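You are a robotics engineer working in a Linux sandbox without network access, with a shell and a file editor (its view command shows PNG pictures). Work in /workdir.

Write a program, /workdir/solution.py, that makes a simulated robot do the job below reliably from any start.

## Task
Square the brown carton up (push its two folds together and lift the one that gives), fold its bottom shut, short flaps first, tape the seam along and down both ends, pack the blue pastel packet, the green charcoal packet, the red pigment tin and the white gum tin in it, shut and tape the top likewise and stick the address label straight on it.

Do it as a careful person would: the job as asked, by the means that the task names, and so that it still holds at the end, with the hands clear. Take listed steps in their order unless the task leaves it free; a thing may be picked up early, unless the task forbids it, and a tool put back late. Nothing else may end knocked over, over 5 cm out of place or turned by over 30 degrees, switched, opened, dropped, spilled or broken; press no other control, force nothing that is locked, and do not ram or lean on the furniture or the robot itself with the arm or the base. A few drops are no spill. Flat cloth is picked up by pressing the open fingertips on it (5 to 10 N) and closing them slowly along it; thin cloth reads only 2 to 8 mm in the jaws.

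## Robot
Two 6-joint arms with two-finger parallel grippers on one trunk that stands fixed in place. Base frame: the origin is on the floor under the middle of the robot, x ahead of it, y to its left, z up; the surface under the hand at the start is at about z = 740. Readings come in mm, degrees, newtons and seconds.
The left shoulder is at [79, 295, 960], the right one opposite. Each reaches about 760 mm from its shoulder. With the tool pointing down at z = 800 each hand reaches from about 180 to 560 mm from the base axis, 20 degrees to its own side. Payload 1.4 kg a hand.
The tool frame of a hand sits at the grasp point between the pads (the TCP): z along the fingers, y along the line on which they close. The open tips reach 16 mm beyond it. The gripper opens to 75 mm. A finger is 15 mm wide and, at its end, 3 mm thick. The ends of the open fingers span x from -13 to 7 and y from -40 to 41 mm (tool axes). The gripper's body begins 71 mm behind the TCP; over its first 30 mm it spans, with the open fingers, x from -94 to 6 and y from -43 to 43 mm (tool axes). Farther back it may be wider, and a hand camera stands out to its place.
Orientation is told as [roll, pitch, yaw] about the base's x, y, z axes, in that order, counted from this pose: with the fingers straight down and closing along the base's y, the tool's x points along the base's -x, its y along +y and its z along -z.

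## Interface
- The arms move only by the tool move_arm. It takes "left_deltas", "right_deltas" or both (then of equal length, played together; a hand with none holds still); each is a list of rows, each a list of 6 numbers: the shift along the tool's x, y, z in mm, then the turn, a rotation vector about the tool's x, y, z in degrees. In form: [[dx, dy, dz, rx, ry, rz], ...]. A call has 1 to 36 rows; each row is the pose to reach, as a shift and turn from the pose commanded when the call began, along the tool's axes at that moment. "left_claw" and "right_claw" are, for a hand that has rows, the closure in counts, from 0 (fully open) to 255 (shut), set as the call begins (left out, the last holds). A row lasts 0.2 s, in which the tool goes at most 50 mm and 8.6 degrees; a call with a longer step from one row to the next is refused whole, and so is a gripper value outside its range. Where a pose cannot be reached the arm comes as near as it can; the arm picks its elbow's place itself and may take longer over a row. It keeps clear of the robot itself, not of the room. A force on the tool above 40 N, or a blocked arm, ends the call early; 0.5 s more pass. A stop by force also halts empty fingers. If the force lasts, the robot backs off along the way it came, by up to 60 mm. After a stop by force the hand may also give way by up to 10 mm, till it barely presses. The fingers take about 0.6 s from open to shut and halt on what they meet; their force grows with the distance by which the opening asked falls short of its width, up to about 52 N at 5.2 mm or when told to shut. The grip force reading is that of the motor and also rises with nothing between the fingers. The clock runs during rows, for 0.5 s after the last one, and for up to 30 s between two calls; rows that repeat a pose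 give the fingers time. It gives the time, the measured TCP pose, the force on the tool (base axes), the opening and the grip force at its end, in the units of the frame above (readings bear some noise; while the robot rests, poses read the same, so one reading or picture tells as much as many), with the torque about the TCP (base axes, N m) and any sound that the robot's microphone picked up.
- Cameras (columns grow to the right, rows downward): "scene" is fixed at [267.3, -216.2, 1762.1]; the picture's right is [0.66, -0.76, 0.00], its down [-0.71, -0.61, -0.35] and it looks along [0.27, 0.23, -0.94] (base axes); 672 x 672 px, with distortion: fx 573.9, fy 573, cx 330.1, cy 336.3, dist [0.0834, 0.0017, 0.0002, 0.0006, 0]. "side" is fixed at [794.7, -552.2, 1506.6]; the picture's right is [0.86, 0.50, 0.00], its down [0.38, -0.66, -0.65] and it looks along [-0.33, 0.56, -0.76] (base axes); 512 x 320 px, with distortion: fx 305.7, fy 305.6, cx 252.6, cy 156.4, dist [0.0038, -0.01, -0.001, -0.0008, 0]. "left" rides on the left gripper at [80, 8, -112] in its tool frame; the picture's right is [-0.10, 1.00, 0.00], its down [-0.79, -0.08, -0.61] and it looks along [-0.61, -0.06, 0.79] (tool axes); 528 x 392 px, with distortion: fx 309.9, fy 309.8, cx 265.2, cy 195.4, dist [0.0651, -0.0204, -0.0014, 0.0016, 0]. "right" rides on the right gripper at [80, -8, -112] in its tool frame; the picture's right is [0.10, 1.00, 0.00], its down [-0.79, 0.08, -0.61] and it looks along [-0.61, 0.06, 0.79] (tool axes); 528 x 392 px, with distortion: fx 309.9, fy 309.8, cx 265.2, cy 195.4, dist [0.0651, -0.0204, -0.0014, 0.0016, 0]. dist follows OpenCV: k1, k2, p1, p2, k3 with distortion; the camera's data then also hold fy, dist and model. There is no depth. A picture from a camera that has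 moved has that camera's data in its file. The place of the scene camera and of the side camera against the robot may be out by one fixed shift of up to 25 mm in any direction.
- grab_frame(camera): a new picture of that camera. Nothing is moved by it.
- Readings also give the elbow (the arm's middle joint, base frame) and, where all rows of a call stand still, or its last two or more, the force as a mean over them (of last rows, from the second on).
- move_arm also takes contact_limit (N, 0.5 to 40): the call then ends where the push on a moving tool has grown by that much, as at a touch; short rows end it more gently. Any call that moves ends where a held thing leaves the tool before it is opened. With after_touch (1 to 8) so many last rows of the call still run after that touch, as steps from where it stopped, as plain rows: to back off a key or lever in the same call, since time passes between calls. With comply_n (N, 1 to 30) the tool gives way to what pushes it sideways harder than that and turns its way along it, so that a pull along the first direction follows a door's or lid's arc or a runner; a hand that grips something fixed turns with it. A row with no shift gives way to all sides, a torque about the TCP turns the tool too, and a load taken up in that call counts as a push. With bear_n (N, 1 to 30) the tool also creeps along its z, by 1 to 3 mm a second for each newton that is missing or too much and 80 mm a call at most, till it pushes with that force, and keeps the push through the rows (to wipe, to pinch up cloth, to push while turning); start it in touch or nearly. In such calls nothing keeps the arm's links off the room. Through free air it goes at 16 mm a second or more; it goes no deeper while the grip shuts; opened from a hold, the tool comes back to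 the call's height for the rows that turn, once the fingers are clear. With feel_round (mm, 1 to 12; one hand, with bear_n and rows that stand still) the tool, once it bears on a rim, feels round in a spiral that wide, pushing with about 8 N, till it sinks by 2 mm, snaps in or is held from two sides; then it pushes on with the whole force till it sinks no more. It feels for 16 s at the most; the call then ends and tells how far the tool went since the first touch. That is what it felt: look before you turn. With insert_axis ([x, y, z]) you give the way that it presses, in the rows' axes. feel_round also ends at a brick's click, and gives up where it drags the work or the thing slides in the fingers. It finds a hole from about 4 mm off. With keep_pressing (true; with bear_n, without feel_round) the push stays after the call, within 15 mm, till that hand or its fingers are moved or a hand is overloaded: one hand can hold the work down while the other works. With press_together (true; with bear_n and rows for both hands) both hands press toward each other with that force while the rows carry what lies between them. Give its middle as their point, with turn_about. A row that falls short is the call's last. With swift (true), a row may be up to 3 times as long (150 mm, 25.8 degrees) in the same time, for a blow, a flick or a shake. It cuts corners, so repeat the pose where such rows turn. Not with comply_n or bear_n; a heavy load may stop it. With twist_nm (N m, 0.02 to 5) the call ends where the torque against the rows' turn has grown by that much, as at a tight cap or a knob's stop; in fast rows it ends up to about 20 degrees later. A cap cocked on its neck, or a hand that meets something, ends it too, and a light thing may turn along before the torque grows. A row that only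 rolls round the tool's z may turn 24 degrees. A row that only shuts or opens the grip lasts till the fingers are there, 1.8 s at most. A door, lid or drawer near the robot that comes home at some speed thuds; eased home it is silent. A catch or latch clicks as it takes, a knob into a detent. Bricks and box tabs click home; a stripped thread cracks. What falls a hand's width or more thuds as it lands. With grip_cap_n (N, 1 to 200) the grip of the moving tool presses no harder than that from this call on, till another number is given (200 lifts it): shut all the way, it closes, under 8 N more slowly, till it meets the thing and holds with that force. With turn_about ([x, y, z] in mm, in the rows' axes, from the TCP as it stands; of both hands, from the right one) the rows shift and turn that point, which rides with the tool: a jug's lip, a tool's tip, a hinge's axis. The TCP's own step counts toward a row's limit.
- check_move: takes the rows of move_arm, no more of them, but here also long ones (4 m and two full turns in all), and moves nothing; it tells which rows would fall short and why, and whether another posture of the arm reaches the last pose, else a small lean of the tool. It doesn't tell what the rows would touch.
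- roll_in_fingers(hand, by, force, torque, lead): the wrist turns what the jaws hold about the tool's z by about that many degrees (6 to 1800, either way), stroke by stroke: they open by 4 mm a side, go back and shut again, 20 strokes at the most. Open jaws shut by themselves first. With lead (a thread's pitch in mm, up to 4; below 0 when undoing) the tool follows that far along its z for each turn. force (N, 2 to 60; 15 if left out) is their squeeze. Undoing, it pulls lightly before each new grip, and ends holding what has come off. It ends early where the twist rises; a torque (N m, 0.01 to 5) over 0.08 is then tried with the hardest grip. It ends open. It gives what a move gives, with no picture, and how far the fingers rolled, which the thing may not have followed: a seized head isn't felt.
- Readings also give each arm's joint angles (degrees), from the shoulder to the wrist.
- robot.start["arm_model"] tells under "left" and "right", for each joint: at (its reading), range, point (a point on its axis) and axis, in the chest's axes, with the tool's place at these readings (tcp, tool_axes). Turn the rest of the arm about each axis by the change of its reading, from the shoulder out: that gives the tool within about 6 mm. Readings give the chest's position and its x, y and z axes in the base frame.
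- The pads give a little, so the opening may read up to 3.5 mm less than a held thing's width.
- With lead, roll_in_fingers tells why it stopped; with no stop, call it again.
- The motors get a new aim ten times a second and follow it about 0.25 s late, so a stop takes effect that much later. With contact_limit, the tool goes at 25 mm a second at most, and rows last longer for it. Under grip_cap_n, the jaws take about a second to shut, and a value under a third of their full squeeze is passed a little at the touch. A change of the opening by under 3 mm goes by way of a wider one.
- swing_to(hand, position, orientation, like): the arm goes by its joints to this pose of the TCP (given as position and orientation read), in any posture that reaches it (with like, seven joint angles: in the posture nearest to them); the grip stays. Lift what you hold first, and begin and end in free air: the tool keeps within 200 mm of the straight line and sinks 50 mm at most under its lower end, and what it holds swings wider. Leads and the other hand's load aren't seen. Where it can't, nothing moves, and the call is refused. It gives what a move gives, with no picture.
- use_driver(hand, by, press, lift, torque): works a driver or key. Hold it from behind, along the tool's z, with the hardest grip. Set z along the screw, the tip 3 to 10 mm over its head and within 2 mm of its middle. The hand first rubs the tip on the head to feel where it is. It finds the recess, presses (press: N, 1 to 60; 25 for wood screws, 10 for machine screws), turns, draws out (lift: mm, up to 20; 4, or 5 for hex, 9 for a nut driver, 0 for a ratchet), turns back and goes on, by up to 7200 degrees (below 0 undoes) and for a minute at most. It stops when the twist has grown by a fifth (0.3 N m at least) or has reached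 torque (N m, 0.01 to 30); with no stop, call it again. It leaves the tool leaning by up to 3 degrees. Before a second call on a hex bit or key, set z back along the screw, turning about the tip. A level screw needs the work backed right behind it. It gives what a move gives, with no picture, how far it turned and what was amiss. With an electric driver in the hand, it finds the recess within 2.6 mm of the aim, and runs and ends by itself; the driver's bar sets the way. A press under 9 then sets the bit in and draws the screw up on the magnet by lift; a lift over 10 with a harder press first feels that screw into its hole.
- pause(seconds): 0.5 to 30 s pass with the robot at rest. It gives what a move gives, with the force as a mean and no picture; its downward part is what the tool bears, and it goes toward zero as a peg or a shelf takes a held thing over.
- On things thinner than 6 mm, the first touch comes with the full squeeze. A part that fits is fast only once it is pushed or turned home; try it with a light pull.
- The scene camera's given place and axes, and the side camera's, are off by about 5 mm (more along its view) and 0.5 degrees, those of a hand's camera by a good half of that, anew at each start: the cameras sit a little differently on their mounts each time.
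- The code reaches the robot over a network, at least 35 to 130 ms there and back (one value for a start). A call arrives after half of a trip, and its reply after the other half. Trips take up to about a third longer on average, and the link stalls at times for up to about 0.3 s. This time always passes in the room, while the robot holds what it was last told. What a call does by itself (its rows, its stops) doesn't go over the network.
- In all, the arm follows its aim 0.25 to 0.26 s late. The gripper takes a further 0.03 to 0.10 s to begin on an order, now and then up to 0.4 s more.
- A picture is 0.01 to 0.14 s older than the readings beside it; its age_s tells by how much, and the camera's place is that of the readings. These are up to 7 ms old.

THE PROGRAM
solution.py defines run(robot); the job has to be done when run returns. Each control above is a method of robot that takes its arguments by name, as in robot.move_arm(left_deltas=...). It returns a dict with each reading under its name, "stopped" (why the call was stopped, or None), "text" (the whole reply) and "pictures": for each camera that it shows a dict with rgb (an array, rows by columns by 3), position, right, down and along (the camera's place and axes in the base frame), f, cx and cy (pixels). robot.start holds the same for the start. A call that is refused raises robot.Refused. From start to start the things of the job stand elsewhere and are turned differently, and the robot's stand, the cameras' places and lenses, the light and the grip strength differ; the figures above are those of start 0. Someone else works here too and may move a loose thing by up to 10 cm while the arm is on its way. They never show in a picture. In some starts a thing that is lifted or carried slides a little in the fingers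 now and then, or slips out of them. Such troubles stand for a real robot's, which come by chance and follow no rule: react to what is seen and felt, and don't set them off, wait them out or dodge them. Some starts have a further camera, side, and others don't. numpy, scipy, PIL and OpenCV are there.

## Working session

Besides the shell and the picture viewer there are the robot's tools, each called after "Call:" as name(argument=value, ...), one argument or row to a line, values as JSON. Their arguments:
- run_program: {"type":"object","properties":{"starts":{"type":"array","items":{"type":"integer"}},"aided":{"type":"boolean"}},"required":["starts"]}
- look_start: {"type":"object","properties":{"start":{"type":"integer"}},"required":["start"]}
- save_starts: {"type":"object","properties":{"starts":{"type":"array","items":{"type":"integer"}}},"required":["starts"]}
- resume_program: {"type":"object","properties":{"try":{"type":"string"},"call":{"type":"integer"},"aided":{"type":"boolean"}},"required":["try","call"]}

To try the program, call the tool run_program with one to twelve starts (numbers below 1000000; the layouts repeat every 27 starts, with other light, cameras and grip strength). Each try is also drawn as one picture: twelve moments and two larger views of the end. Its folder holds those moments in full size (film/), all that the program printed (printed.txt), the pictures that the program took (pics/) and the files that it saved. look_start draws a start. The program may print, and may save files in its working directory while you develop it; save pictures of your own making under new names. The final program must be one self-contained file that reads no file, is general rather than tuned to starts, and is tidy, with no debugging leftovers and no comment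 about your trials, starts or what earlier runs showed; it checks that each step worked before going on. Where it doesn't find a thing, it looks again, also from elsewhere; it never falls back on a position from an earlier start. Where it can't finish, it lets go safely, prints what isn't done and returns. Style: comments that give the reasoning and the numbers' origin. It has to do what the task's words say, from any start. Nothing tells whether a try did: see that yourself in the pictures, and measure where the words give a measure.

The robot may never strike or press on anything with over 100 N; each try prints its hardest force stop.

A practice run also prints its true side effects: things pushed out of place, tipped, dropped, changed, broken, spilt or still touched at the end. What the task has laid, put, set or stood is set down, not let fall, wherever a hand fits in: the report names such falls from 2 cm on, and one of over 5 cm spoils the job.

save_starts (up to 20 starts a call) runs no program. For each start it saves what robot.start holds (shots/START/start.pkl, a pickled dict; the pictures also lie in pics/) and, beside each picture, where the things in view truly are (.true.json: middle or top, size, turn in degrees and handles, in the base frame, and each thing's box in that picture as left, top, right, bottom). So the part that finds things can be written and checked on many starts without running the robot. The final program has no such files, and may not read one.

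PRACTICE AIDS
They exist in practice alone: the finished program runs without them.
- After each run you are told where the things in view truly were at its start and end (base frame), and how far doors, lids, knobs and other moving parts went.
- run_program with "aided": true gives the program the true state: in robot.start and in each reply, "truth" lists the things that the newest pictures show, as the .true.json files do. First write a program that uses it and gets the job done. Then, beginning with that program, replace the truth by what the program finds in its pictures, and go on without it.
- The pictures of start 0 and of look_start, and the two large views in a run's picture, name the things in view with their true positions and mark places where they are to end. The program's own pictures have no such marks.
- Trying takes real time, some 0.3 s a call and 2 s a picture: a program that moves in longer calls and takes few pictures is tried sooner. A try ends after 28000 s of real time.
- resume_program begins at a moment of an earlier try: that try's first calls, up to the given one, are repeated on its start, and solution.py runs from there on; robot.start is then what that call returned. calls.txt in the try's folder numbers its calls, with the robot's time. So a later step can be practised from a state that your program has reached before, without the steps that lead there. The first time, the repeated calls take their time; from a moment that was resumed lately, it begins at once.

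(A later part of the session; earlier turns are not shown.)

Call:
run_program(
  starts=[1000,1001,1002,1003,1004,1005,1006,1007,1008,1009,1010,1011],
)

```text
start 1000: the program ran to its end; ended at 1369 s after 697 calls; force stops 0; side effects: none; picture: runs/090_start1000/film.png
truly, at the start (base frame, mm): brown carton middle [505.0, -115.0, 742.0], turned -90.0 degrees; blue pastel packet middle [464.0, 185.0, 752.0], turned -95.0 degrees; brown carton inside top [460.0, -115.0, 828.0], turned -90.0 degrees; green charcoal packet middle [363.0, 136.0, 751.0], turned -60.0 degrees; red pigment tin middle [548.0, 47.0, 761.0], turned -84.0 degrees; white gum tin middle [572.0, 182.0, 758.0], turned 19.0 degrees; address label middle [670.0, 105.0, 815.0], turned -90.0 degrees; brown carton back bottom flap middle [411.0, -285.0, 752.0], turned to 0.0 degrees (shut 90.0, open 0.0); brown carton front bottom flap middle [411.0, -115.0, 742.0], turned to 0.0 degrees (shut 90.0, open 0.0); brown carton left bottom flap middle [415.0, -80.0, 749.0], turned to 0.0 degrees (shut 90.0, open 0.0); brown carton right bottom flap middle [415.0, -320.0, 745.0], turned to -0.0 degrees (shut 90.0, open 0.0); brown carton back wall middle [505.0, -285.0, 752.0], turned to 178.0 degrees (shut 90.0, open 0.0); brown carton left wall middle [505.0, -80.0, 749.0], turned to 2.0 degrees (shut 90.0, open 0.0); brown carton right wall middle [505.0, -320.0, 745.0], turned to 2.0 degrees (shut 90.0, open 0.0); brown carton back top flap middle [599.0, -285.0, 752.0], turned to 0.0 degrees (shut 90.0, open 0.0); brown carton front top flap middle [599.0, -115.0, 742.0], turned to 0.0 degrees (shut 90.0, open 0.0)
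truly, at the end (base frame, mm): brown carton middle [541.0, -95.0, 792.0], turned -42.0 degrees; blue pastel packet middle [521.0, -142.0, 758.0], turned -41.0 degrees; brown carton inside top [484.0, -160.0, 748.0], turned -42.0 degrees; green charcoal packet middle [476.0, -194.0, 758.0], turned -41.0 degrees; red pigment tin middle [508.0, -138.0, 790.0], turned -123.0 degrees; white gum tin middle [462.0, -185.0, 787.0], turned -21.0 degrees; address label middle [463.0, -193.0, 845.0], turned -130.0 degrees; red tape gun middle [522.0, -537.0, 769.0], turned 10.0 degrees
truly, parts that move: brown carton back bottom flap turns from 90 (shut) to 0 (open) degrees: 0 at the start, -29.2 to 90.5 on the way, 90 at the end; brown carton front bottom flap turns from 90 (shut) to 0 (open) degrees: 0 at the start, -6.8 to 90.5 on the way, 90 at the end; brown carton left bottom flap turns from 90 (shut) to 0 (open) degrees: 0 at the start, 0 to 163.5 on the way, 89.7 at the end; brown carton right bottom flap turns from 90 (shut) to 0 (open) degrees: -0 at the start, -0 to 164.1 on the way, 89.7 at the end; brown carton back wall turns from 90 (shut) to 0 (open) degrees: 178 at the start, 45 to 178 on the way, 92.2 at the end; brown carton left wall turns from 90 (shut) to 0 (open) degrees: 2 at the start, 2 to 135 on the way, 87.8 at the end; brown carton right wall turns from 90 (shut) to 0 (open) degrees: 2 at the start, 2 to 135 on the way, 87.8 at the end; brown carton back top flap turns from 90 (shut) to 0 (open) degrees: 0 at the start, -8.7 to 90.5 on the way, 90.1 at the end

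start 1001: the program ran to its end; ended at 1343 s after 676 calls; force stops 0; side effects: none; picture: runs/090_start1001/film.png
truly, at the start (base frame, mm): brown carton middle [508.0, -55.0, 742.0], turned -80.0 degrees; blue pastel packet middle [513.0, 327.0, 752.0], turned -171.0 degrees; brown carton inside top [464.0, -62.0, 828.0], turned -80.0 degrees; green charcoal packet middle [446.0, 189.0, 751.0], turned 68.0 degrees; red pigment tin middle [552.0, 238.0, 761.0], turned -94.0 degrees; white gum tin middle [530.0, 159.0, 758.0], turned 63.0 degrees; address label middle [641.0, 187.0, 815.0], turned -104.0 degrees; brown carton left bottom flap middle [413.0, -35.0, 749.0], turned to 0.0 degrees (shut 90.0, open 0.0); brown carton front bottom flap middle [415.0, -71.0, 742.0], turned to 0.0 degrees (shut 90.0, open 0.0); brown carton left wall middle [502.0, -20.0, 749.0], turned to 2.0 degrees (shut 90.0, open 0.0); brown carton back bottom flap middle [444.0, -238.0, 752.0], turned to 0.0 degrees (shut 90.0, open 0.0); brown carton right bottom flap middle [454.0, -272.0, 745.0], turned to -0.0 degrees (shut 90.0, open 0.0); brown carton back wall middle [537.0, -222.0, 752.0], turned to 178.0 degrees (shut 90.0, open 0.0); brown carton left top flap middle [591.0, -5.0, 749.0], turned to 0.0 degrees (shut 90.0, open 0.0); brown carton front top flap middle [600.0, -39.0, 742.0], turned to 0.0 degrees (shut 90.0, open 0.0); brown carton back top flap middle [629.0, -206.0, 752.0], turned to 0.0 degrees (shut 90.0, open 0.0)
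truly, at the end (base frame, mm): brown carton middle [531.0, 6.0, 792.0], turned -43.0 degrees; blue pastel packet middle [503.0, -43.0, 759.0], turned 137.0 degrees; brown carton inside top [472.0, -57.0, 748.0], turned -43.0 degrees; green charcoal packet middle [463.0, -92.0, 758.0], turned -43.0 degrees; red pigment tin middle [498.0, -36.0, 792.0], turned -140.0 degrees; white gum tin middle [448.0, -82.0, 787.0], turned 21.0 degrees; address label middle [443.0, -89.0, 845.0], turned -132.0 degrees; red tape gun middle [524.0, -436.0, 769.0], turned 10.0 degrees
truly, parts that move: brown carton left bottom flap turns from 90 (shut) to 0 (open) degrees: 0 at the start, 0 to 167.6 on the way, 89.7 at the end; brown carton front bottom flap turns from 90 (shut) to 0 (open) degrees: 0 at the start, -7 to 90.5 on the way, 90 at the end; brown carton left wall turns from 90 (shut) to 0 (open) degrees: 2 at the start, 2 to 135 on the way, 87.7 at the end; brown carton back bottom flap turns from 90 (shut) to 0 (open) degrees: 0 at the start, -22.8 to 90.5 on the way, 90 at the end; brown carton right bottom flap turns from 90 (shut) to 0 (open) degrees: -0 at the start, -0 to 167.4 on the way, 89.7 at the end; brown carton back wall turns from 90 (shut) to 0 (open) degrees: 178 at the start, 45 to 178 on the way, 92.3 at the end; brown carton left top flap turns from 90 (shut) to 0 (open) degrees: 0 at the start, 0 to 164 on the way, 99.1 at the end; brown carton front top flap turns from 90 (shut) to 0 (open) degrees: 0 at the start, -9 to 90.5 on the way, 90.2 at the end

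start 1002: the program ran to its end; ended at 1361 s after 697 calls; force stops 1, the hardest at 40 N; side effects: none; picture: runs/090_start1002/film.png
truly, at the start (base frame, mm): brown carton middle [459.0, -98.0, 742.0], turned -93.0 degrees; blue pastel packet middle [471.0, 99.0, 752.0], turned 3.0 degrees; brown carton inside top [415.0, -96.0, 828.0], turned -93.0 degrees; green charcoal packet middle [336.0, 248.0, 751.0], turned -19.0 degrees; red pigment tin middle [568.0, 267.0, 761.0], turned 103.0 degrees; white gum tin middle [444.0, 240.0, 758.0], turned 175.0 degrees; address label middle [620.0, 155.0, 815.0], turned -90.0 degrees; brown carton left bottom flap middle [371.0, -59.0, 749.0], turned to 0.0 degrees (shut 90.0, open 0.0); brown carton front bottom flap middle [365.0, -94.0, 742.0], turned to 0.0 degrees (shut 90.0, open 0.0); brown carton left wall middle [461.0, -63.0, 749.0], turned to 2.0 degrees (shut 90.0, open 0.0); brown carton back bottom flap middle [357.0, -263.0, 752.0], turned to 0.0 degrees (shut 90.0, open 0.0); brown carton right bottom flap middle [359.0, -298.0, 745.0], turned to -0.0 degrees (shut 90.0, open 0.0); brown carton back wall middle [451.0, -268.0, 752.0], turned to 178.0 degrees (shut 90.0, open 0.0); brown carton left top flap middle [551.0, -67.0, 749.0], turned to 0.0 degrees (shut 90.0, open 0.0); brown carton right wall middle [449.0, -303.0, 745.0], turned to 2.0 degrees (shut 90.0, open 0.0); brown carton front top flap middle [553.0, -103.0, 742.0], turned to 0.0 degrees (shut 90.0, open 0.0)
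truly, at the end (base frame, mm): brown carton middle [526.0, -43.0, 792.0], turned -41.0 degrees; blue pastel packet middle [505.0, -90.0, 758.0], turned -40.0 degrees; brown carton inside top [469.0, -108.0, 748.0], turned -41.0 degrees; green charcoal packet middle [466.0, -145.0, 757.0], turned -40.0 degrees; red pigment tin middle [496.0, -87.0, 791.0], turned 63.0 degrees; address label middle [449.0, -135.0, 845.0], turned -130.0 degrees; red tape gun middle [471.0, -487.0, 769.0], turned 9.0 degrees
truly, parts that move: brown carton left bottom flap turns from 90 (shut) to 0 (open) degrees: 0 at the start, 0 to 166.6 on the way, 91.1 at the end; brown carton front bottom flap turns from 90 (shut) to 0 (open) degrees: 0 at the start, -7 to 90.5 on the way, 90 at the end; brown carton left wall turns from 90 (shut) to 0 (open) degrees: 2 at the start, 2 to 135 on the way, 88.1 at the end; brown carton back bottom flap turns from 90 (shut) to 0 (open) degrees: 0 at the start, -23.2 to 90.5 on the way, 90 at the end; brown carton right bottom flap turns from 90 (shut) to 0 (open) degrees: -0 at the start, -0 to 165.3 on the way, 89.7 at the end; brown carton back wall turns from 90 (shut) to 0 (open) degrees: 178 at the start, 45 to 178 on the way, 91.9 at the end; brown carton left top flap turns from 90 (shut) to 0 (open) degrees: 0 at the start, 0 to 172 on the way, 103.6 at the end; brown carton right wall turns from 90 (shut) to 0 (open) degrees: 2 at the start, 2 to 135 on the way, 88.1 at the end
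a move was stopped: stopped in row 4 (left hand): the force on the tool passed its limit at 40 N (the readings are from after the stop); the commanded pose is now the measured one; trying again

start 1003: the program ran to its end; ended at 1334 s after 721 calls; force stops 0; side effects: none; picture: runs/090_start1003/film.png
truly, at the start (base frame, mm): brown carton middle [355.0, -145.0, 742.0], turned -89.0 degrees; blue pastel packet middle [486.0, 71.0, 752.0], turned -93.0 degrees; brown carton inside top [310.0, -146.0, 828.0], turned -89.0 degrees; green charcoal packet middle [288.0, 132.0, 751.0], turned 124.0 degrees; red pigment tin middle [557.0, -44.0, 761.0], turned 37.0 degrees; white gum tin middle [394.0, 92.0, 758.0], turned -105.0 degrees; address label middle [606.0, 139.0, 815.0], turned -104.0 degrees; brown carton left bottom flap middle [264.0, -111.0, 749.0], turned to 0.0 degrees (shut 90.0, open 0.0); brown carton front bottom flap middle [261.0, -147.0, 742.0], turned to 0.0 degrees (shut 90.0, open 0.0); brown carton left wall middle [354.0, -110.0, 749.0], turned to 2.0 degrees (shut 90.0, open 0.0); brown carton back bottom flap middle [265.0, -316.0, 752.0], turned to 0.0 degrees (shut 90.0, open 0.0); brown carton back wall middle [359.0, -314.0, 752.0], turned to 178.0 degrees (shut 90.0, open 0.0); brown carton left top flap middle [444.0, -108.0, 749.0], turned to 0.0 degrees (shut 90.0, open 0.0); brown carton front top flap middle [449.0, -143.0, 742.0], turned to 0.0 degrees (shut 90.0, open 0.0); brown carton right bottom flap middle [270.0, -352.0, 745.0], turned to -0.0 degrees (shut 90.0, open 0.0); brown carton right wall middle [359.0, -350.0, 745.0], turned to 2.0 degrees (shut 90.0, open 0.0)
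truly, at the end (base frame, mm): brown carton middle [526.0, -29.0, 792.0], turned -40.0 degrees; blue pastel packet middle [503.0, -81.0, 758.0], turned -38.0 degrees; brown carton inside top [470.0, -95.0, 748.0], turned -40.0 degrees; green charcoal packet middle [469.0, -130.0, 757.0], turned 142.0 degrees; red pigment tin middle [493.0, -70.0, 790.0], turned -1.0 degrees; white gum tin middle [450.0, -120.0, 785.0], turned -142.0 degrees; address label middle [450.0, -127.0, 845.0], turned -129.0 degrees; red tape gun middle [427.0, -535.0, 769.0], turned 11.0 degrees
truly, parts that move: brown carton left bottom flap turns from 90 (shut) to 0 (open) degrees: 0 at the start, 0 to 164.2 on the way, 94.6 at the end; brown carton front bottom flap turns from 90 (shut) to 0 (open) degrees: 0 at the start, -5.9 to 90.5 on the way, 89.9 at the end; brown carton left wall turns from 90 (shut) to 0 (open) degrees: 2 at the start, 2 to 135 on the way, 88.1 at the end; brown carton back bottom flap turns from 90 (shut) to 0 (open) degrees: 0 at the start, -21.7 to 90.5 on the way, 89.9 at the end; brown carton back wall turns from 90 (shut) to 0 (open) degrees: 178 at the start, 45 to 178 on the way, 91.9 at the end; brown carton left top flap turns from 90 (shut) to 0 (open) degrees: 0 at the start, -0.1 to 165.6 on the way, 99.9 at the end; brown carton front top flap turns from 90 (shut) to 0 (open) degrees: 0 at the start, -2.9 to 90.3 on the way, 90 at the end; brown carton right bottom flap turns from 90 (shut) to 0 (open) degrees: -0 at the start, -0 to 165.2 on the way, 89.7 at the end
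the green packet is not in the fingers; trying again

start 1004: the program ran to its end; ended at 1446 s after 775 calls; force stops 1, the hardest at 40 N; side effects: none; picture: runs/090_start1004/film.png
truly, at the start (base frame, mm): brown carton middle [515.0, -101.0, 742.0], turned -89.0 degrees; blue pastel packet middle [484.0, 115.0, 752.0], turned 65.0 degrees; brown carton inside top [470.0, -102.0, 828.0], turned -89.0 degrees; green charcoal packet middle [400.0, 133.0, 751.0], turned 95.0 degrees; red pigment tin middle [655.0, 101.0, 761.0], turned -96.0 degrees; white gum tin middle [640.0, 170.0, 758.0], turned -20.0 degrees; address label middle [763.0, 154.0, 815.0], turned -55.0 degrees; brown carton left bottom flap middle [425.0, -67.0, 749.0], turned to 0.0 degrees (shut 90.0, open 0.0); brown carton front bottom flap middle [421.0, -102.0, 742.0], turned to 0.0 degrees (shut 90.0, open 0.0); brown carton left wall middle [515.0, -66.0, 749.0], turned to 2.0 degrees (shut 90.0, open 0.0); brown carton back bottom flap middle [423.0, -272.0, 752.0], turned to 0.0 degrees (shut 90.0, open 0.0); brown carton right bottom flap middle [427.0, -307.0, 745.0], turned to -0.0 degrees (shut 90.0, open 0.0); brown carton back wall middle [517.0, -271.0, 752.0], turned to 178.0 degrees (shut 90.0, open 0.0); brown carton left top flap middle [604.0, -65.0, 749.0], turned to 0.0 degrees (shut 90.0, open 0.0); brown carton right wall middle [517.0, -306.0, 745.0], turned to 2.0 degrees (shut 90.0, open 0.0); brown carton front top flap middle [609.0, -100.0, 742.0], turned to 0.0 degrees (shut 90.0, open 0.0)
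truly, at the end (base frame, mm): brown carton middle [536.0, -87.0, 792.0], turned -41.0 degrees; blue pastel packet middle [515.0, -130.0, 759.0], turned -41.0 degrees; brown carton inside top [479.0, -152.0, 748.0], turned -41.0 degrees; green charcoal packet middle [462.0, -185.0, 758.0], turned 140.0 degrees; red pigment tin middle [504.0, -128.0, 792.0], turned -140.0 degrees; white gum tin middle [456.0, -180.0, 787.0], turned -107.0 degrees; address label middle [456.0, -180.0, 845.0], turned -129.0 degrees
truly, parts that move: brown carton left bottom flap turns from 90 (shut) to 0 (open) degrees: 0 at the start, 0 to 162.3 on the way, 89.7 at the end; brown carton front bottom flap turns from 90 (shut) to 0 (open) degrees: 0 at the start, -1.5 to 90.4 on the way, 90 at the end; brown carton left wall turns from 90 (shut) to 0 (open) degrees: 2 at the start, 2 to 135 on the way, 87.7 at the end; brown carton back bottom flap turns from 90 (shut) to 0 (open) degrees: 0 at the start, -20.8 to 90.5 on the way, 90 at the end; brown carton right bottom flap turns from 90 (shut) to 0 (open) degrees: -0 at the start, -0 to 163.6 on the way, 89.7 at the end; brown carton back wall turns from 90 (shut) to 0 (open) degrees: 178 at the start, 45 to 178 on the way, 92.3 at the end; brown carton left top flap turns from 90 (shut) to 0 (open) degrees: 0 at the start, 0 to 164.4 on the way, 99 at the end; brown carton right wall turns from 90 (shut) to 0 (open) degrees: 2 at the start, 2 to 135 on the way, 87.7 at the end
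the white tin was no longer in its place; trying again
a move through free air was stopped; trying again

start 1005: the program ran to its end; ended at 1311 s after 698 calls; force stops 0; side effects: none; picture: runs/090_start1005/film.png
truly, at the start (base frame, mm): brown carton middle [455.0, -65.0, 742.0], turned -90.0 degrees; blue pastel packet middle [427.0, 185.0, 752.0], turned 106.0 degrees; brown carton inside top [410.0, -65.0, 828.0], turned -90.0 degrees; green charcoal packet middle [335.0, 150.0, 751.0], turned -94.0 degrees; red pigment tin middle [531.0, 276.0, 761.0], turned -90.0 degrees; white gum tin middle [603.0, 266.0, 758.0], turned -108.0 degrees; address label middle [620.0, 155.0, 815.0], turned -90.0 degrees; brown carton front bottom flap middle [361.0, -65.0, 742.0], turned to 0.0 degrees (shut 90.0, open 0.0); brown carton left bottom flap middle [365.0, -30.0, 749.0], turned to 0.0 degrees (shut 90.0, open 0.0); brown carton back bottom flap middle [361.0, -235.0, 752.0], turned to 0.0 degrees (shut 90.0, open 0.0); brown carton left wall middle [455.0, -30.0, 749.0], turned to 2.0 degrees (shut 90.0, open 0.0); brown carton right bottom flap middle [365.0, -270.0, 745.0], turned to -0.0 degrees (shut 90.0, open 0.0); brown carton back wall middle [455.0, -235.0, 752.0], turned to 178.0 degrees (shut 90.0, open 0.0); brown carton left top flap middle [545.0, -30.0, 749.0], turned to 0.0 degrees (shut 90.0, open 0.0); brown carton front top flap middle [549.0, -65.0, 742.0], turned to 0.0 degrees (shut 90.0, open 0.0); brown carton back top flap middle [549.0, -235.0, 752.0], turned to 0.0 degrees (shut 90.0, open 0.0)
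truly, at the end (base frame, mm): brown carton middle [520.0, -42.0, 792.0], turned -41.0 degrees; blue pastel packet middle [493.0, -99.0, 758.0], turned 144.0 degrees; brown carton inside top [464.0, -108.0, 748.0], turned -41.0 degrees; red pigment tin middle [483.0, -82.0, 790.0], turned -132.0 degrees; white gum tin middle [440.0, -134.0, 787.0], turned -149.0 degrees; address label middle [444.0, -136.0, 845.0], turned -130.0 degrees; red tape gun middle [475.0, -487.0, 769.0], turned 10.0 degrees
truly, parts that move: brown carton front bottom flap turns from 90 (shut) to 0 (open) degrees: 0 at the start, -7.1 to 90.4 on the way, 90 at the end; brown carton left bottom flap turns from 90 (shut) to 0 (open) degrees: 0 at the start, 0 to 160.5 on the way, 89.7 at the end; brown carton back bottom flap turns from 90 (shut) to 0 (open) degrees: 0 at the start, -22.6 to 90.5 on the way, 90 at the end; brown carton left wall turns from 90 (shut) to 0 (open) degrees: 2 at the start, 2 to 135 on the way, 87.7 at the end; brown carton right bottom flap turns from 90 (shut) to 0 (open) degrees: -0 at the start, -0 to 166.7 on the way, 89.7 at the end; brown carton back wall turns from 90 (shut) to 0 (open) degrees: 178 at the start, 45 to 178 on the way, 92.3 at the end; brown carton left top flap turns from 90 (shut) to 0 (open) degrees: 0 at the start, 0 to 162.6 on the way, 98.1 at the end; brown carton front top flap turns from 90 (shut) to 0 (open) degrees: 0 at the start, -6.5 to 90.5 on the way, 90.2 at the end
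the white tin was no longer in its place; trying again

start 1006: the program ran to its end; ended at 963 s after 463 calls; force stops 0; side effects: none; picture: runs/090_start1006/film.png
truly, at the start (base frame, mm): brown carton middle [405.0, -65.0, 742.0], turned -90.0 degrees; blue pastel packet middle [365.0, 145.0, 752.0], turned -87.0 degrees; brown carton inside top [360.0, -65.0, 828.0], turned -90.0 degrees; green charcoal packet middle [285.0, 150.0, 751.0], turned -94.0 degrees; red pigment tin middle [587.0, 13.0, 761.0], turned -66.0 degrees; white gum tin middle [331.0, 257.0, 758.0], turned -75.0 degrees; address label middle [570.0, 155.0, 815.0], turned -90.0 degrees; brown carton front bottom flap middle [311.0, -65.0, 742.0], turned to 0.0 degrees (shut 90.0, open 0.0); brown carton left bottom flap middle [315.0, -30.0, 749.0], turned to 0.0 degrees (shut 90.0, open 0.0); brown carton back bottom flap middle [311.0, -235.0, 752.0], turned to 0.0 degrees (shut 90.0, open 0.0); brown carton left wall middle [405.0, -30.0, 749.0], turned to 2.0 degrees (shut 90.0, open 0.0); brown carton back wall middle [405.0, -235.0, 752.0], turned to 178.0 degrees (shut 90.0, open 0.0); brown carton right bottom flap middle [315.0, -270.0, 745.0], turned to -0.0 degrees (shut 90.0, open 0.0); brown carton right wall middle [405.0, -270.0, 745.0], turned to 2.0 degrees (shut 90.0, open 0.0); brown carton front top flap middle [499.0, -65.0, 742.0], turned to 0.0 degrees (shut 90.0, open 0.0); brown carton left top flap middle [495.0, -30.0, 749.0], turned to 0.0 degrees (shut 90.0, open 0.0)
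truly, at the end (base frame, mm): brown carton middle [484.0, 17.0, 792.0], turned -90.0 degrees; blue pastel packet middle [431.0, 9.0, 760.0], turned -88.0 degrees; brown carton inside top [397.0, 16.0, 748.0], turned -90.0 degrees; green charcoal packet middle [468.0, 391.0, 751.0], turned -1.0 degrees; red pigment tin middle [475.0, 398.0, 783.0], turned -78.0 degrees; white gum tin middle [331.0, 257.0, 758.0], turned -75.0 degrees; address label middle [570.0, 155.0, 815.0], turned -90.0 degrees; red tape gun middle [429.0, -551.0, 769.0], turned 34.0 degrees; brown carton right top flap middle [398.0, -109.0, 882.0], turned to 0.0 degrees (shut 90.0, open 0.0)
truly, parts that move: brown carton front bottom flap turns from 90 (shut) to 0 (open) degrees: 0 at the start, -7.9 to 90.5 on the way, 90.3 at the end; brown carton left bottom flap turns from 90 (shut) to 0 (open) degrees: 0 at the start, 0 to 163.7 on the way, 90.3 at the end; brown carton back bottom flap turns from 90 (shut) to 0 (open) degrees: 0 at the start, -22.1 to 90.5 on the way, 90.3 at the end; brown carton left wall turns from 90 (shut) to 0 (open) degrees: 2 at the start, 2 to 135 on the way, 87.7 at the end; brown carton back wall turns from 90 (shut) to 0 (open) degrees: 178 at the start, 45 to 178 on the way, 92.3 at the end; brown carton right bottom flap turns from 90 (shut) to 0 (open) degrees: -0 at the start, -0 to 165.6 on the way, 90.4 at the end; brown carton right wall turns from 90 (shut) to 0 (open) degrees: 2 at the start, 2 to 135 on the way, 87.7 at the end; brown carton front top flap turns from 90 (shut) to 0 (open) degrees: 0 at the start, -0.6 to 11 on the way, 1 at the end
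the green packet was not found; trying again
the green packet was no longer in its place; trying again
the red tin was not found; trying again
the red tin was not found; trying again
Gave up, as the red tin was not found.  Not done: pack the green packet, pack the red tin, pack the white tin, fold the short top flaps, fold the long top flaps, tape the top, put the gun back, lay the label on, press the label on.

start 1007: the program ran to its end; ended at 1471 s after 756 calls; force stops 0; side effects: none; picture: runs/090_start1007/film.png
truly, at the start (base frame, mm): brown carton middle [446.0, -180.0, 742.0], turned -78.0 degrees; blue pastel packet middle [469.0, 41.0, 752.0], turned -90.0 degrees; brown carton inside top [403.0, -189.0, 828.0], turned -78.0 degrees; green charcoal packet middle [380.0, 20.0, 751.0], turned 56.0 degrees; red pigment tin middle [734.0, -86.0, 761.0], turned -86.0 degrees; white gum tin middle [549.0, 23.0, 758.0], turned 138.0 degrees; address label middle [659.0, 73.0, 815.0], turned -120.0 degrees; brown carton left bottom flap middle [351.0, -165.0, 749.0], turned to 0.0 degrees (shut 90.0, open 0.0); brown carton front bottom flap middle [355.0, -200.0, 742.0], turned to 0.0 degrees (shut 90.0, open 0.0); brown carton left wall middle [439.0, -146.0, 749.0], turned to 2.0 degrees (shut 90.0, open 0.0); brown carton back bottom flap middle [391.0, -366.0, 752.0], turned to 0.0 degrees (shut 90.0, open 0.0); brown carton right bottom flap middle [402.0, -399.0, 745.0], turned to -0.0 degrees (shut 90.0, open 0.0); brown carton left top flap middle [527.0, -126.0, 749.0], turned to 0.0 degrees (shut 90.0, open 0.0); brown carton back wall middle [483.0, -346.0, 752.0], turned to 178.0 degrees (shut 90.0, open 0.0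); brown carton front top flap middle [538.0, -160.0, 742.0], turned to 0.0 degrees (shut 90.0, open 0.0); brown carton back top flap middle [574.0, -326.0, 752.0], turned to 0.0 degrees (shut 90.0, open 0.0)
truly, at the end (base frame, mm): brown carton middle [510.0, -23.0, 792.0], turned -40.0 degrees; blue pastel packet middle [491.0, -70.0, 758.0], turned 142.0 degrees; brown carton inside top [454.0, -89.0, 748.0], turned -40.0 degrees; green charcoal packet middle [449.0, -125.0, 758.0], turned -40.0 degrees; red pigment tin middle [479.0, -65.0, 790.0], turned -69.0 degrees; white gum tin middle [437.0, -121.0, 787.0], turned 99.0 degrees; address label middle [431.0, -117.0, 845.0], turned -129.0 degrees; red tape gun middle [525.0, -587.0, 769.0], turned 10.0 degrees
truly, parts that move: brown carton left bottom flap turns from 90 (shut) to 0 (open) degrees: 0 at the start, 0 to 165.8 on the way, 89.7 at the end; brown carton front bottom flap turns from 90 (shut) to 0 (open) degrees: 0 at the start, -6.4 to 90.5 on the way, 90 at the end; brown carton left wall turns from 90 (shut) to 0 (open) degrees: 2 at the start, 2 to 135 on the way, 87.8 at the end; brown carton back bottom flap turns from 90 (shut) to 0 (open) degrees: 0 at the start, -22 to 90.5 on the way, 90 at the end; brown carton right bottom flap turns from 90 (shut) to 0 (open) degrees: -0 at the start, -0 to 162.7 on the way, 89.7 at the end; brown carton left top flap turns from 90 (shut) to 0 (open) degrees: 0 at the start, 0 to 162.1 on the way, 97.7 at the end; brown carton back wall turns from 90 (shut) to 0 (open) degrees: 178 at the start, 45 to 178 on the way, 92.2 at the end; brown carton front top flap turns from 90 (shut) to 0 (open) degrees: 0 at the start, -3.7 to 90.5 on the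 way, 90.2 at the end
a move through free air was stopped; trying again

start 1008: the program ran to its end; ended at 1446 s after 763 calls; force stops 0; side effects: none; picture: runs/090_start1008/film.png
truly, at the start (base frame, mm): brown carton middle [407.0, -191.0, 742.0], turned -63.0 degrees; blue pastel packet middle [366.0, 185.0, 752.0], turned -74.0 degrees; brown carton inside top [367.0, -211.0, 828.0], turned -63.0 degrees; green charcoal packet middle [365.0, 54.0, 751.0], turned -69.0 degrees; red pigment tin middle [585.0, 180.0, 761.0], turned -159.0 degrees; white gum tin middle [510.0, 24.0, 758.0], turned 119.0 degrees; address label middle [685.0, 26.0, 815.0], turned -98.0 degrees; brown carton left bottom flap middle [311.0, -200.0, 749.0], turned to 0.0 degrees (shut 90.0, open 0.0); brown carton left wall middle [391.0, -159.0, 749.0], turned to 2.0 degrees (shut 90.0, open 0.0); brown carton front bottom flap middle [323.0, -233.0, 742.0], turned to 0.0 degrees (shut 90.0, open 0.0); brown carton left top flap middle [472.0, -119.0, 749.0], turned to 0.0 degrees (shut 90.0, open 0.0); brown carton front top flap middle [491.0, -148.0, 742.0], turned to 0.0 degrees (shut 90.0, open 0.0); brown carton back bottom flap middle [400.0, -385.0, 752.0], turned to 0.0 degrees (shut 90.0, open 0.0); brown carton back wall middle [484.0, -342.0, 752.0], turned to 178.0 degrees (shut 90.0, open 0.0); brown carton right bottom flap middle [419.0, -414.0, 745.0], turned to -0.0 degrees (shut 90.0, open 0.0); brown carton back top flap middle [567.0, -300.0, 752.0], turned to 0.0 degrees (shut 90.0, open 0.0)
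truly, at the end (base frame, mm): brown carton middle [503.0, -145.0, 792.0], turned -52.0 degrees; blue pastel packet middle [472.0, -192.0, 758.0], turned -49.0 degrees; brown carton inside top [435.0, -198.0, 748.0], turned -52.0 degrees; green charcoal packet middle [418.0, -225.0, 758.0], turned 128.0 degrees; red pigment tin middle [458.0, -177.0, 790.0], turned -152.0 degrees; white gum tin middle [412.0, -226.0, 787.0], turned 66.0 degrees; address label middle [410.0, -221.0, 845.0], turned -141.0 degrees; red tape gun middle [475.0, -588.0, 769.0], turned 11.0 degrees; brown carton back top flap middle [404.0, -230.0, 843.0], turned to 90.2 degrees (shut 90.0, open 0.0); brown carton back wall middle [370.0, -257.0, 792.0], turned to 92.3 degrees (shut 90.0, open 0.0)
truly, parts that move: brown carton left bottom flap turns from 90 (shut) to 0 (open) degrees: 0 at the start, 0 to 164.1 on the way, 89.7 at the end; brown carton left wall turns from 90 (shut) to 0 (open) degrees: 2 at the start, 2 to 135 on the way, 87.7 at the end; brown carton front bottom flap turns from 90 (shut) to 0 (open) degrees: 0 at the start, -6.7 to 90.5 on the way, 90 at the end; brown carton left top flap turns from 90 (shut) to 0 (open) degrees: 0 at the start, 0 to 163.4 on the way, 98.7 at the end; brown carton front top flap turns from 90 (shut) to 0 (open) degrees: 0 at the start, -6.3 to 90.5 on the way, 90.2 at the end; brown carton back bottom flap turns from 90 (shut) to 0 (open) degrees: 0 at the start, -22.2 to 90.5 on the way, 90 at the end; brown carton back wall turns from 90 (shut) to 0 (open) degrees: 178 at the start, 45 to 178 on the way, 92.3 at the end; brown carton right bottom flap turns from 90 (shut) to 0 (open) degrees: -0 at the start, -0 to 165.2 on the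 way, 89.7 at the end
a move through free air was stopped; trying again
the gun has turned in the fingers; trying again

start 1009: the program ran to its end; ended at 1410 s after 743 calls; force stops 0; side effects: none; picture: runs/090_start1009/film.png
truly, at the start (base frame, mm): brown carton middle [474.0, -148.0, 742.0], turned -106.0 degrees; blue pastel packet middle [386.0, 170.0, 752.0], turned 48.0 degrees; brown carton inside top [432.0, -135.0, 828.0], turned -106.0 degrees; green charcoal packet middle [497.0, 222.0, 751.0], turned 118.0 degrees; red pigment tin middle [610.0, 267.0, 761.0], turned -156.0 degrees; white gum tin middle [293.0, 43.0, 758.0], turned -49.0 degrees; address label middle [682.0, 83.0, 815.0], turned -105.0 degrees; brown carton left bottom flap middle [398.0, -89.0, 749.0], turned to 0.0 degrees (shut 90.0, open 0.0); brown carton front bottom flap middle [384.0, -122.0, 742.0], turned to 0.0 degrees (shut 90.0, open 0.0); brown carton left wall middle [484.0, -114.0, 749.0], turned to 2.0 degrees (shut 90.0, open 0.0); brown carton back bottom flap middle [337.0, -285.0, 752.0], turned to 0.0 degrees (shut 90.0, open 0.0); brown carton right bottom flap middle [331.0, -320.0, 745.0], turned to -0.0 degrees (shut 90.0, open 0.0); brown carton back wall middle [428.0, -311.0, 752.0], turned to 178.0 degrees (shut 90.0, open 0.0); brown carton left top flap middle [571.0, -139.0, 749.0], turned to 0.0 degrees (shut 90.0, open 0.0); brown carton right wall middle [418.0, -345.0, 745.0], turned to 2.0 degrees (shut 90.0, open 0.0); brown carton front top flap middle [565.0, -174.0, 742.0], turned to 0.0 degrees (shut 90.0, open 0.0)
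truly, at the end (base frame, mm): brown carton middle [501.0, -33.0, 792.0], turned -38.0 degrees; brown carton inside top [447.0, -101.0, 748.0], turned -38.0 degrees; green charcoal packet middle [444.0, -137.0, 758.0], turned 142.0 degrees; red pigment tin middle [466.0, -74.0, 790.0], turned 168.0 degrees; white gum tin middle [425.0, -127.0, 787.0], turned -85.0 degrees; address label middle [426.0, -130.0, 845.0], turned -127.0 degrees; red tape gun middle [471.0, -542.0, 769.0], turned 9.0 degrees
truly, parts that move: brown carton left bottom flap turns from 90 (shut) to 0 (open) degrees: 0 at the start, 0 to 166.7 on the way, 89.7 at the end; brown carton front bottom flap turns from 90 (shut) to 0 (open) degrees: 0 at the start, -1.5 to 90.5 on the way, 90 at the end; brown carton left wall turns from 90 (shut) to 0 (open) degrees: 2 at the start, 2 to 135 on the way, 87.7 at the end; brown carton back bottom flap turns from 90 (shut) to 0 (open) degrees: 0 at the start, -30.5 to 90.5 on the way, 90 at the end; brown carton right bottom flap turns from 90 (shut) to 0 (open) degrees: -0 at the start, -0 to 167.2 on the way, 89.7 at the end; brown carton back wall turns from 90 (shut) to 0 (open) degrees: 178 at the start, 45 to 178 on the way, 92.3 at the end; brown carton left top flap turns from 90 (shut) to 0 (open) degrees: 0 at the start, 0 to 161.3 on the way, 97.4 at the end; brown carton right wall turns from 90 (shut) to 0 (open) degrees: 2 at the start, 2 to 135 on the way, 87.7 at the end
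the blue packet was no longer in its place; trying again
a flap sprang back; trying again

start 1010: the program ran to its end; ended at 1364 s after 734 calls; force stops 0; side effects: none; picture: runs/090_start1010/film.png
truly, at the start (base frame, mm): brown carton middle [470.0, -51.0, 742.0], turned -75.0 degrees; blue pastel packet middle [494.0, 321.0, 752.0], turned -180.0 degrees; brown carton inside top [427.0, -63.0, 828.0], turned -75.0 degrees; green charcoal packet middle [387.0, 198.0, 751.0], turned -89.0 degrees; red pigment tin middle [471.0, 215.0, 761.0], turned -36.0 degrees; white gum tin middle [574.0, 146.0, 758.0], turned -13.0 degrees; address label middle [675.0, 204.0, 815.0], turned -114.0 degrees; brown carton left bottom flap middle [374.0, -41.0, 749.0], turned to 0.0 degrees (shut 90.0, open 0.0); brown carton front bottom flap middle [379.0, -75.0, 742.0], turned to 0.0 degrees (shut 90.0, open 0.0); brown carton left wall middle [460.0, -17.0, 749.0], turned to 2.0 degrees (shut 90.0, open 0.0); brown carton back bottom flap middle [423.0, -239.0, 752.0], turned to 0.0 degrees (shut 90.0, open 0.0); brown carton right bottom flap middle [436.0, -272.0, 745.0], turned to -0.0 degrees (shut 90.0, open 0.0); brown carton back wall middle [514.0, -215.0, 752.0], turned to 178.0 degrees (shut 90.0, open 0.0); brown carton left top flap middle [547.0, 6.0, 749.0], turned to 0.0 degrees (shut 90.0, open 0.0); brown carton front top flap middle [560.0, -27.0, 742.0], turned to 0.0 degrees (shut 90.0, open 0.0); brown carton right wall middle [523.0, -249.0, 745.0], turned to 2.0 degrees (shut 90.0, open 0.0)
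truly, at the end (base frame, mm): brown carton middle [541.0, -2.0, 792.0], turned -44.0 degrees; blue pastel packet middle [519.0, -50.0, 758.0], turned 137.0 degrees; brown carton inside top [481.0, -64.0, 748.0], turned -44.0 degrees; green charcoal packet middle [456.0, -88.0, 758.0], turned 134.0 degrees; red pigment tin middle [502.0, -41.0, 790.0], turned -170.0 degrees; white gum tin middle [463.0, -90.0, 787.0], turned -50.0 degrees; address label middle [452.0, -92.0, 845.0], turned -134.0 degrees; red tape gun middle [531.0, -485.0, 769.0], turned 9.0 degrees
truly, parts that move: brown carton left bottom flap turns from 90 (shut) to 0 (open) degrees: 0 at the start, 0 to 163.3 on the way, 89.7 at the end; brown carton front bottom flap turns from 90 (shut) to 0 (open) degrees: 0 at the start, -8.3 to 90.5 on the way, 90 at the end; brown carton left wall turns from 90 (shut) to 0 (open) degrees: 2 at the start, 2 to 135 on the way, 87.7 at the end; brown carton back bottom flap turns from 90 (shut) to 0 (open) degrees: 0 at the start, -22.3 to 90.5 on the way, 90 at the end; brown carton right bottom flap turns from 90 (shut) to 0 (open) degrees: -0 at the start, -0 to 164 on the way, 89.7 at the end; brown carton back wall turns from 90 (shut) to 0 (open) degrees: 178 at the start, 45 to 178 on the way, 92.3 at the end; brown carton left top flap turns from 90 (shut) to 0 (open) degrees: 0 at the start, 0 to 159.2 on the way, 96.1 at the end; brown carton front top flap turns from 90 (shut) to 0 (open) degrees: 0 at the start, -7 to 90.4 on the way, 90.1 at the end
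a move was stopped: stopped in row 5 (right hand): the held thing left the tool; the commanded pose is now the measured one; trying again
a move through free air was stopped; trying again

start 1011: the program ran to its end; ended at 1471 s after 768 calls; force stops 0; side effects: none; picture: runs/090_start1011/film.png
truly, at the start (base frame, mm): brown carton middle [408.0, -218.0, 742.0], turned -54.0 degrees; blue pastel packet middle [438.0, 13.0, 752.0], turned -91.0 degrees; brown carton inside top [372.0, -245.0, 828.0], turned -54.0 degrees; green charcoal packet middle [331.0, 89.0, 751.0], turned -118.0 degrees; red pigment tin middle [497.0, 161.0, 761.0], turned -65.0 degrees; white gum tin middle [524.0, -9.0, 758.0], turned -179.0 degrees; address label middle [652.0, 63.0, 815.0], turned -72.0 degrees; brown carton left bottom flap middle [314.0, -243.0, 749.0], turned to 0.0 degrees (shut 90.0, open 0.0); brown carton left wall middle [387.0, -190.0, 749.0], turned to 2.0 degrees (shut 90.0, open 0.0); brown carton front bottom flap middle [332.0, -274.0, 742.0], turned to 0.0 degrees (shut 90.0, open 0.0); brown carton left top flap middle [459.0, -137.0, 749.0], turned to 0.0 degrees (shut 90.0, open 0.0); brown carton front top flap middle [483.0, -163.0, 742.0], turned to 0.0 degrees (shut 90.0, open 0.0); brown carton back bottom flap middle [433.0, -411.0, 752.0], turned to 0.0 degrees (shut 90.0, open 0.0); brown carton back wall middle [508.0, -355.0, 752.0], turned to 178.0 degrees (shut 90.0, open 0.0); brown carton back top flap middle [584.0, -300.0, 752.0], turned to 0.0 degrees (shut 90.0, open 0.0); brown carton right bottom flap middle [456.0, -437.0, 745.0], turned to -0.0 degrees (shut 90.0, open 0.0)
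truly, at the end (base frame, mm): brown carton middle [474.0, -172.0, 792.0], turned -39.0 degrees; blue pastel packet middle [453.0, -223.0, 758.0], turned -36.0 degrees; brown carton inside top [420.0, -240.0, 748.0], turned -39.0 degrees; green charcoal packet middle [410.0, -270.0, 758.0], turned 141.0 degrees; red pigment tin middle [439.0, -213.0, 790.0], turned -103.0 degrees; white gum tin middle [402.0, -268.0, 787.0], turned -126.0 degrees; address label middle [401.0, -271.0, 845.0], turned -127.0 degrees; brown carton back top flap middle [398.0, -278.0, 843.0], turned to 90.2 degrees (shut 90.0, open 0.0); brown carton back wall middle [371.0, -312.0, 792.0], turned to 92.3 degrees (shut 90.0, open 0.0); red tape gun middle [476.0, -590.0, 769.0], turned 11.0 degrees; brown carton right top flap middle [483.0, -293.0, 831.0], turned to 100.6 degrees (shut 90.0, open 0.0); brown carton left top flap middle [362.0, -191.0, 834.0], turned to 96.6 degrees (shut 90.0, open 0.0); brown carton right wall middle [518.0, -318.0, 792.0], turned to 87.7 degrees (shut 90.0, open 0.0); brown carton front top flap middle [447.0, -206.0, 843.0], turned to 90.2 degrees (shut 90.0, open 0.0); brown carton back bottom flap middle [398.0, -278.0, 742.0], turned to 90.0 degrees (shut 90.0, open 0.0)
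truly, parts that move: brown carton left bottom flap turns from 90 (shut) to 0 (open) degrees: 0 at the start, 0 to 161.9 on the way, 89.7 at the end; brown carton left wall turns from 90 (shut) to 0 (open) degrees: 2 at the start, 2 to 135 on the way, 87.7 at the end; brown carton front bottom flap turns from 90 (shut) to 0 (open) degrees: 0 at the start, -6.7 to 90.4 on the way, 90 at the end; brown carton left top flap turns from 90 (shut) to 0 (open) degrees: 0 at the start, 0 to 160.3 on the way, 96.6 at the end; brown carton front top flap turns from 90 (shut) to 0 (open) degrees: 0 at the start, -4.4 to 90.4 on the way, 90.2 at the end; brown carton back bottom flap turns from 90 (shut) to 0 (open) degrees: 0 at the start, -29.7 to 90.6 on the way, 90 at the end; brown carton back wall turns from 90 (shut) to 0 (open) degrees: 178 at the start, 45 to 178 on the way, 92.3 at the end; brown carton back top flap turns from 90 (shut) to 0 (open) degrees: 0 at the start, -7.2 to 90.4 on the way, 90.2 at the end
the carton was not seen as expected; trying again
the white tin is not in the fingers; trying again
```

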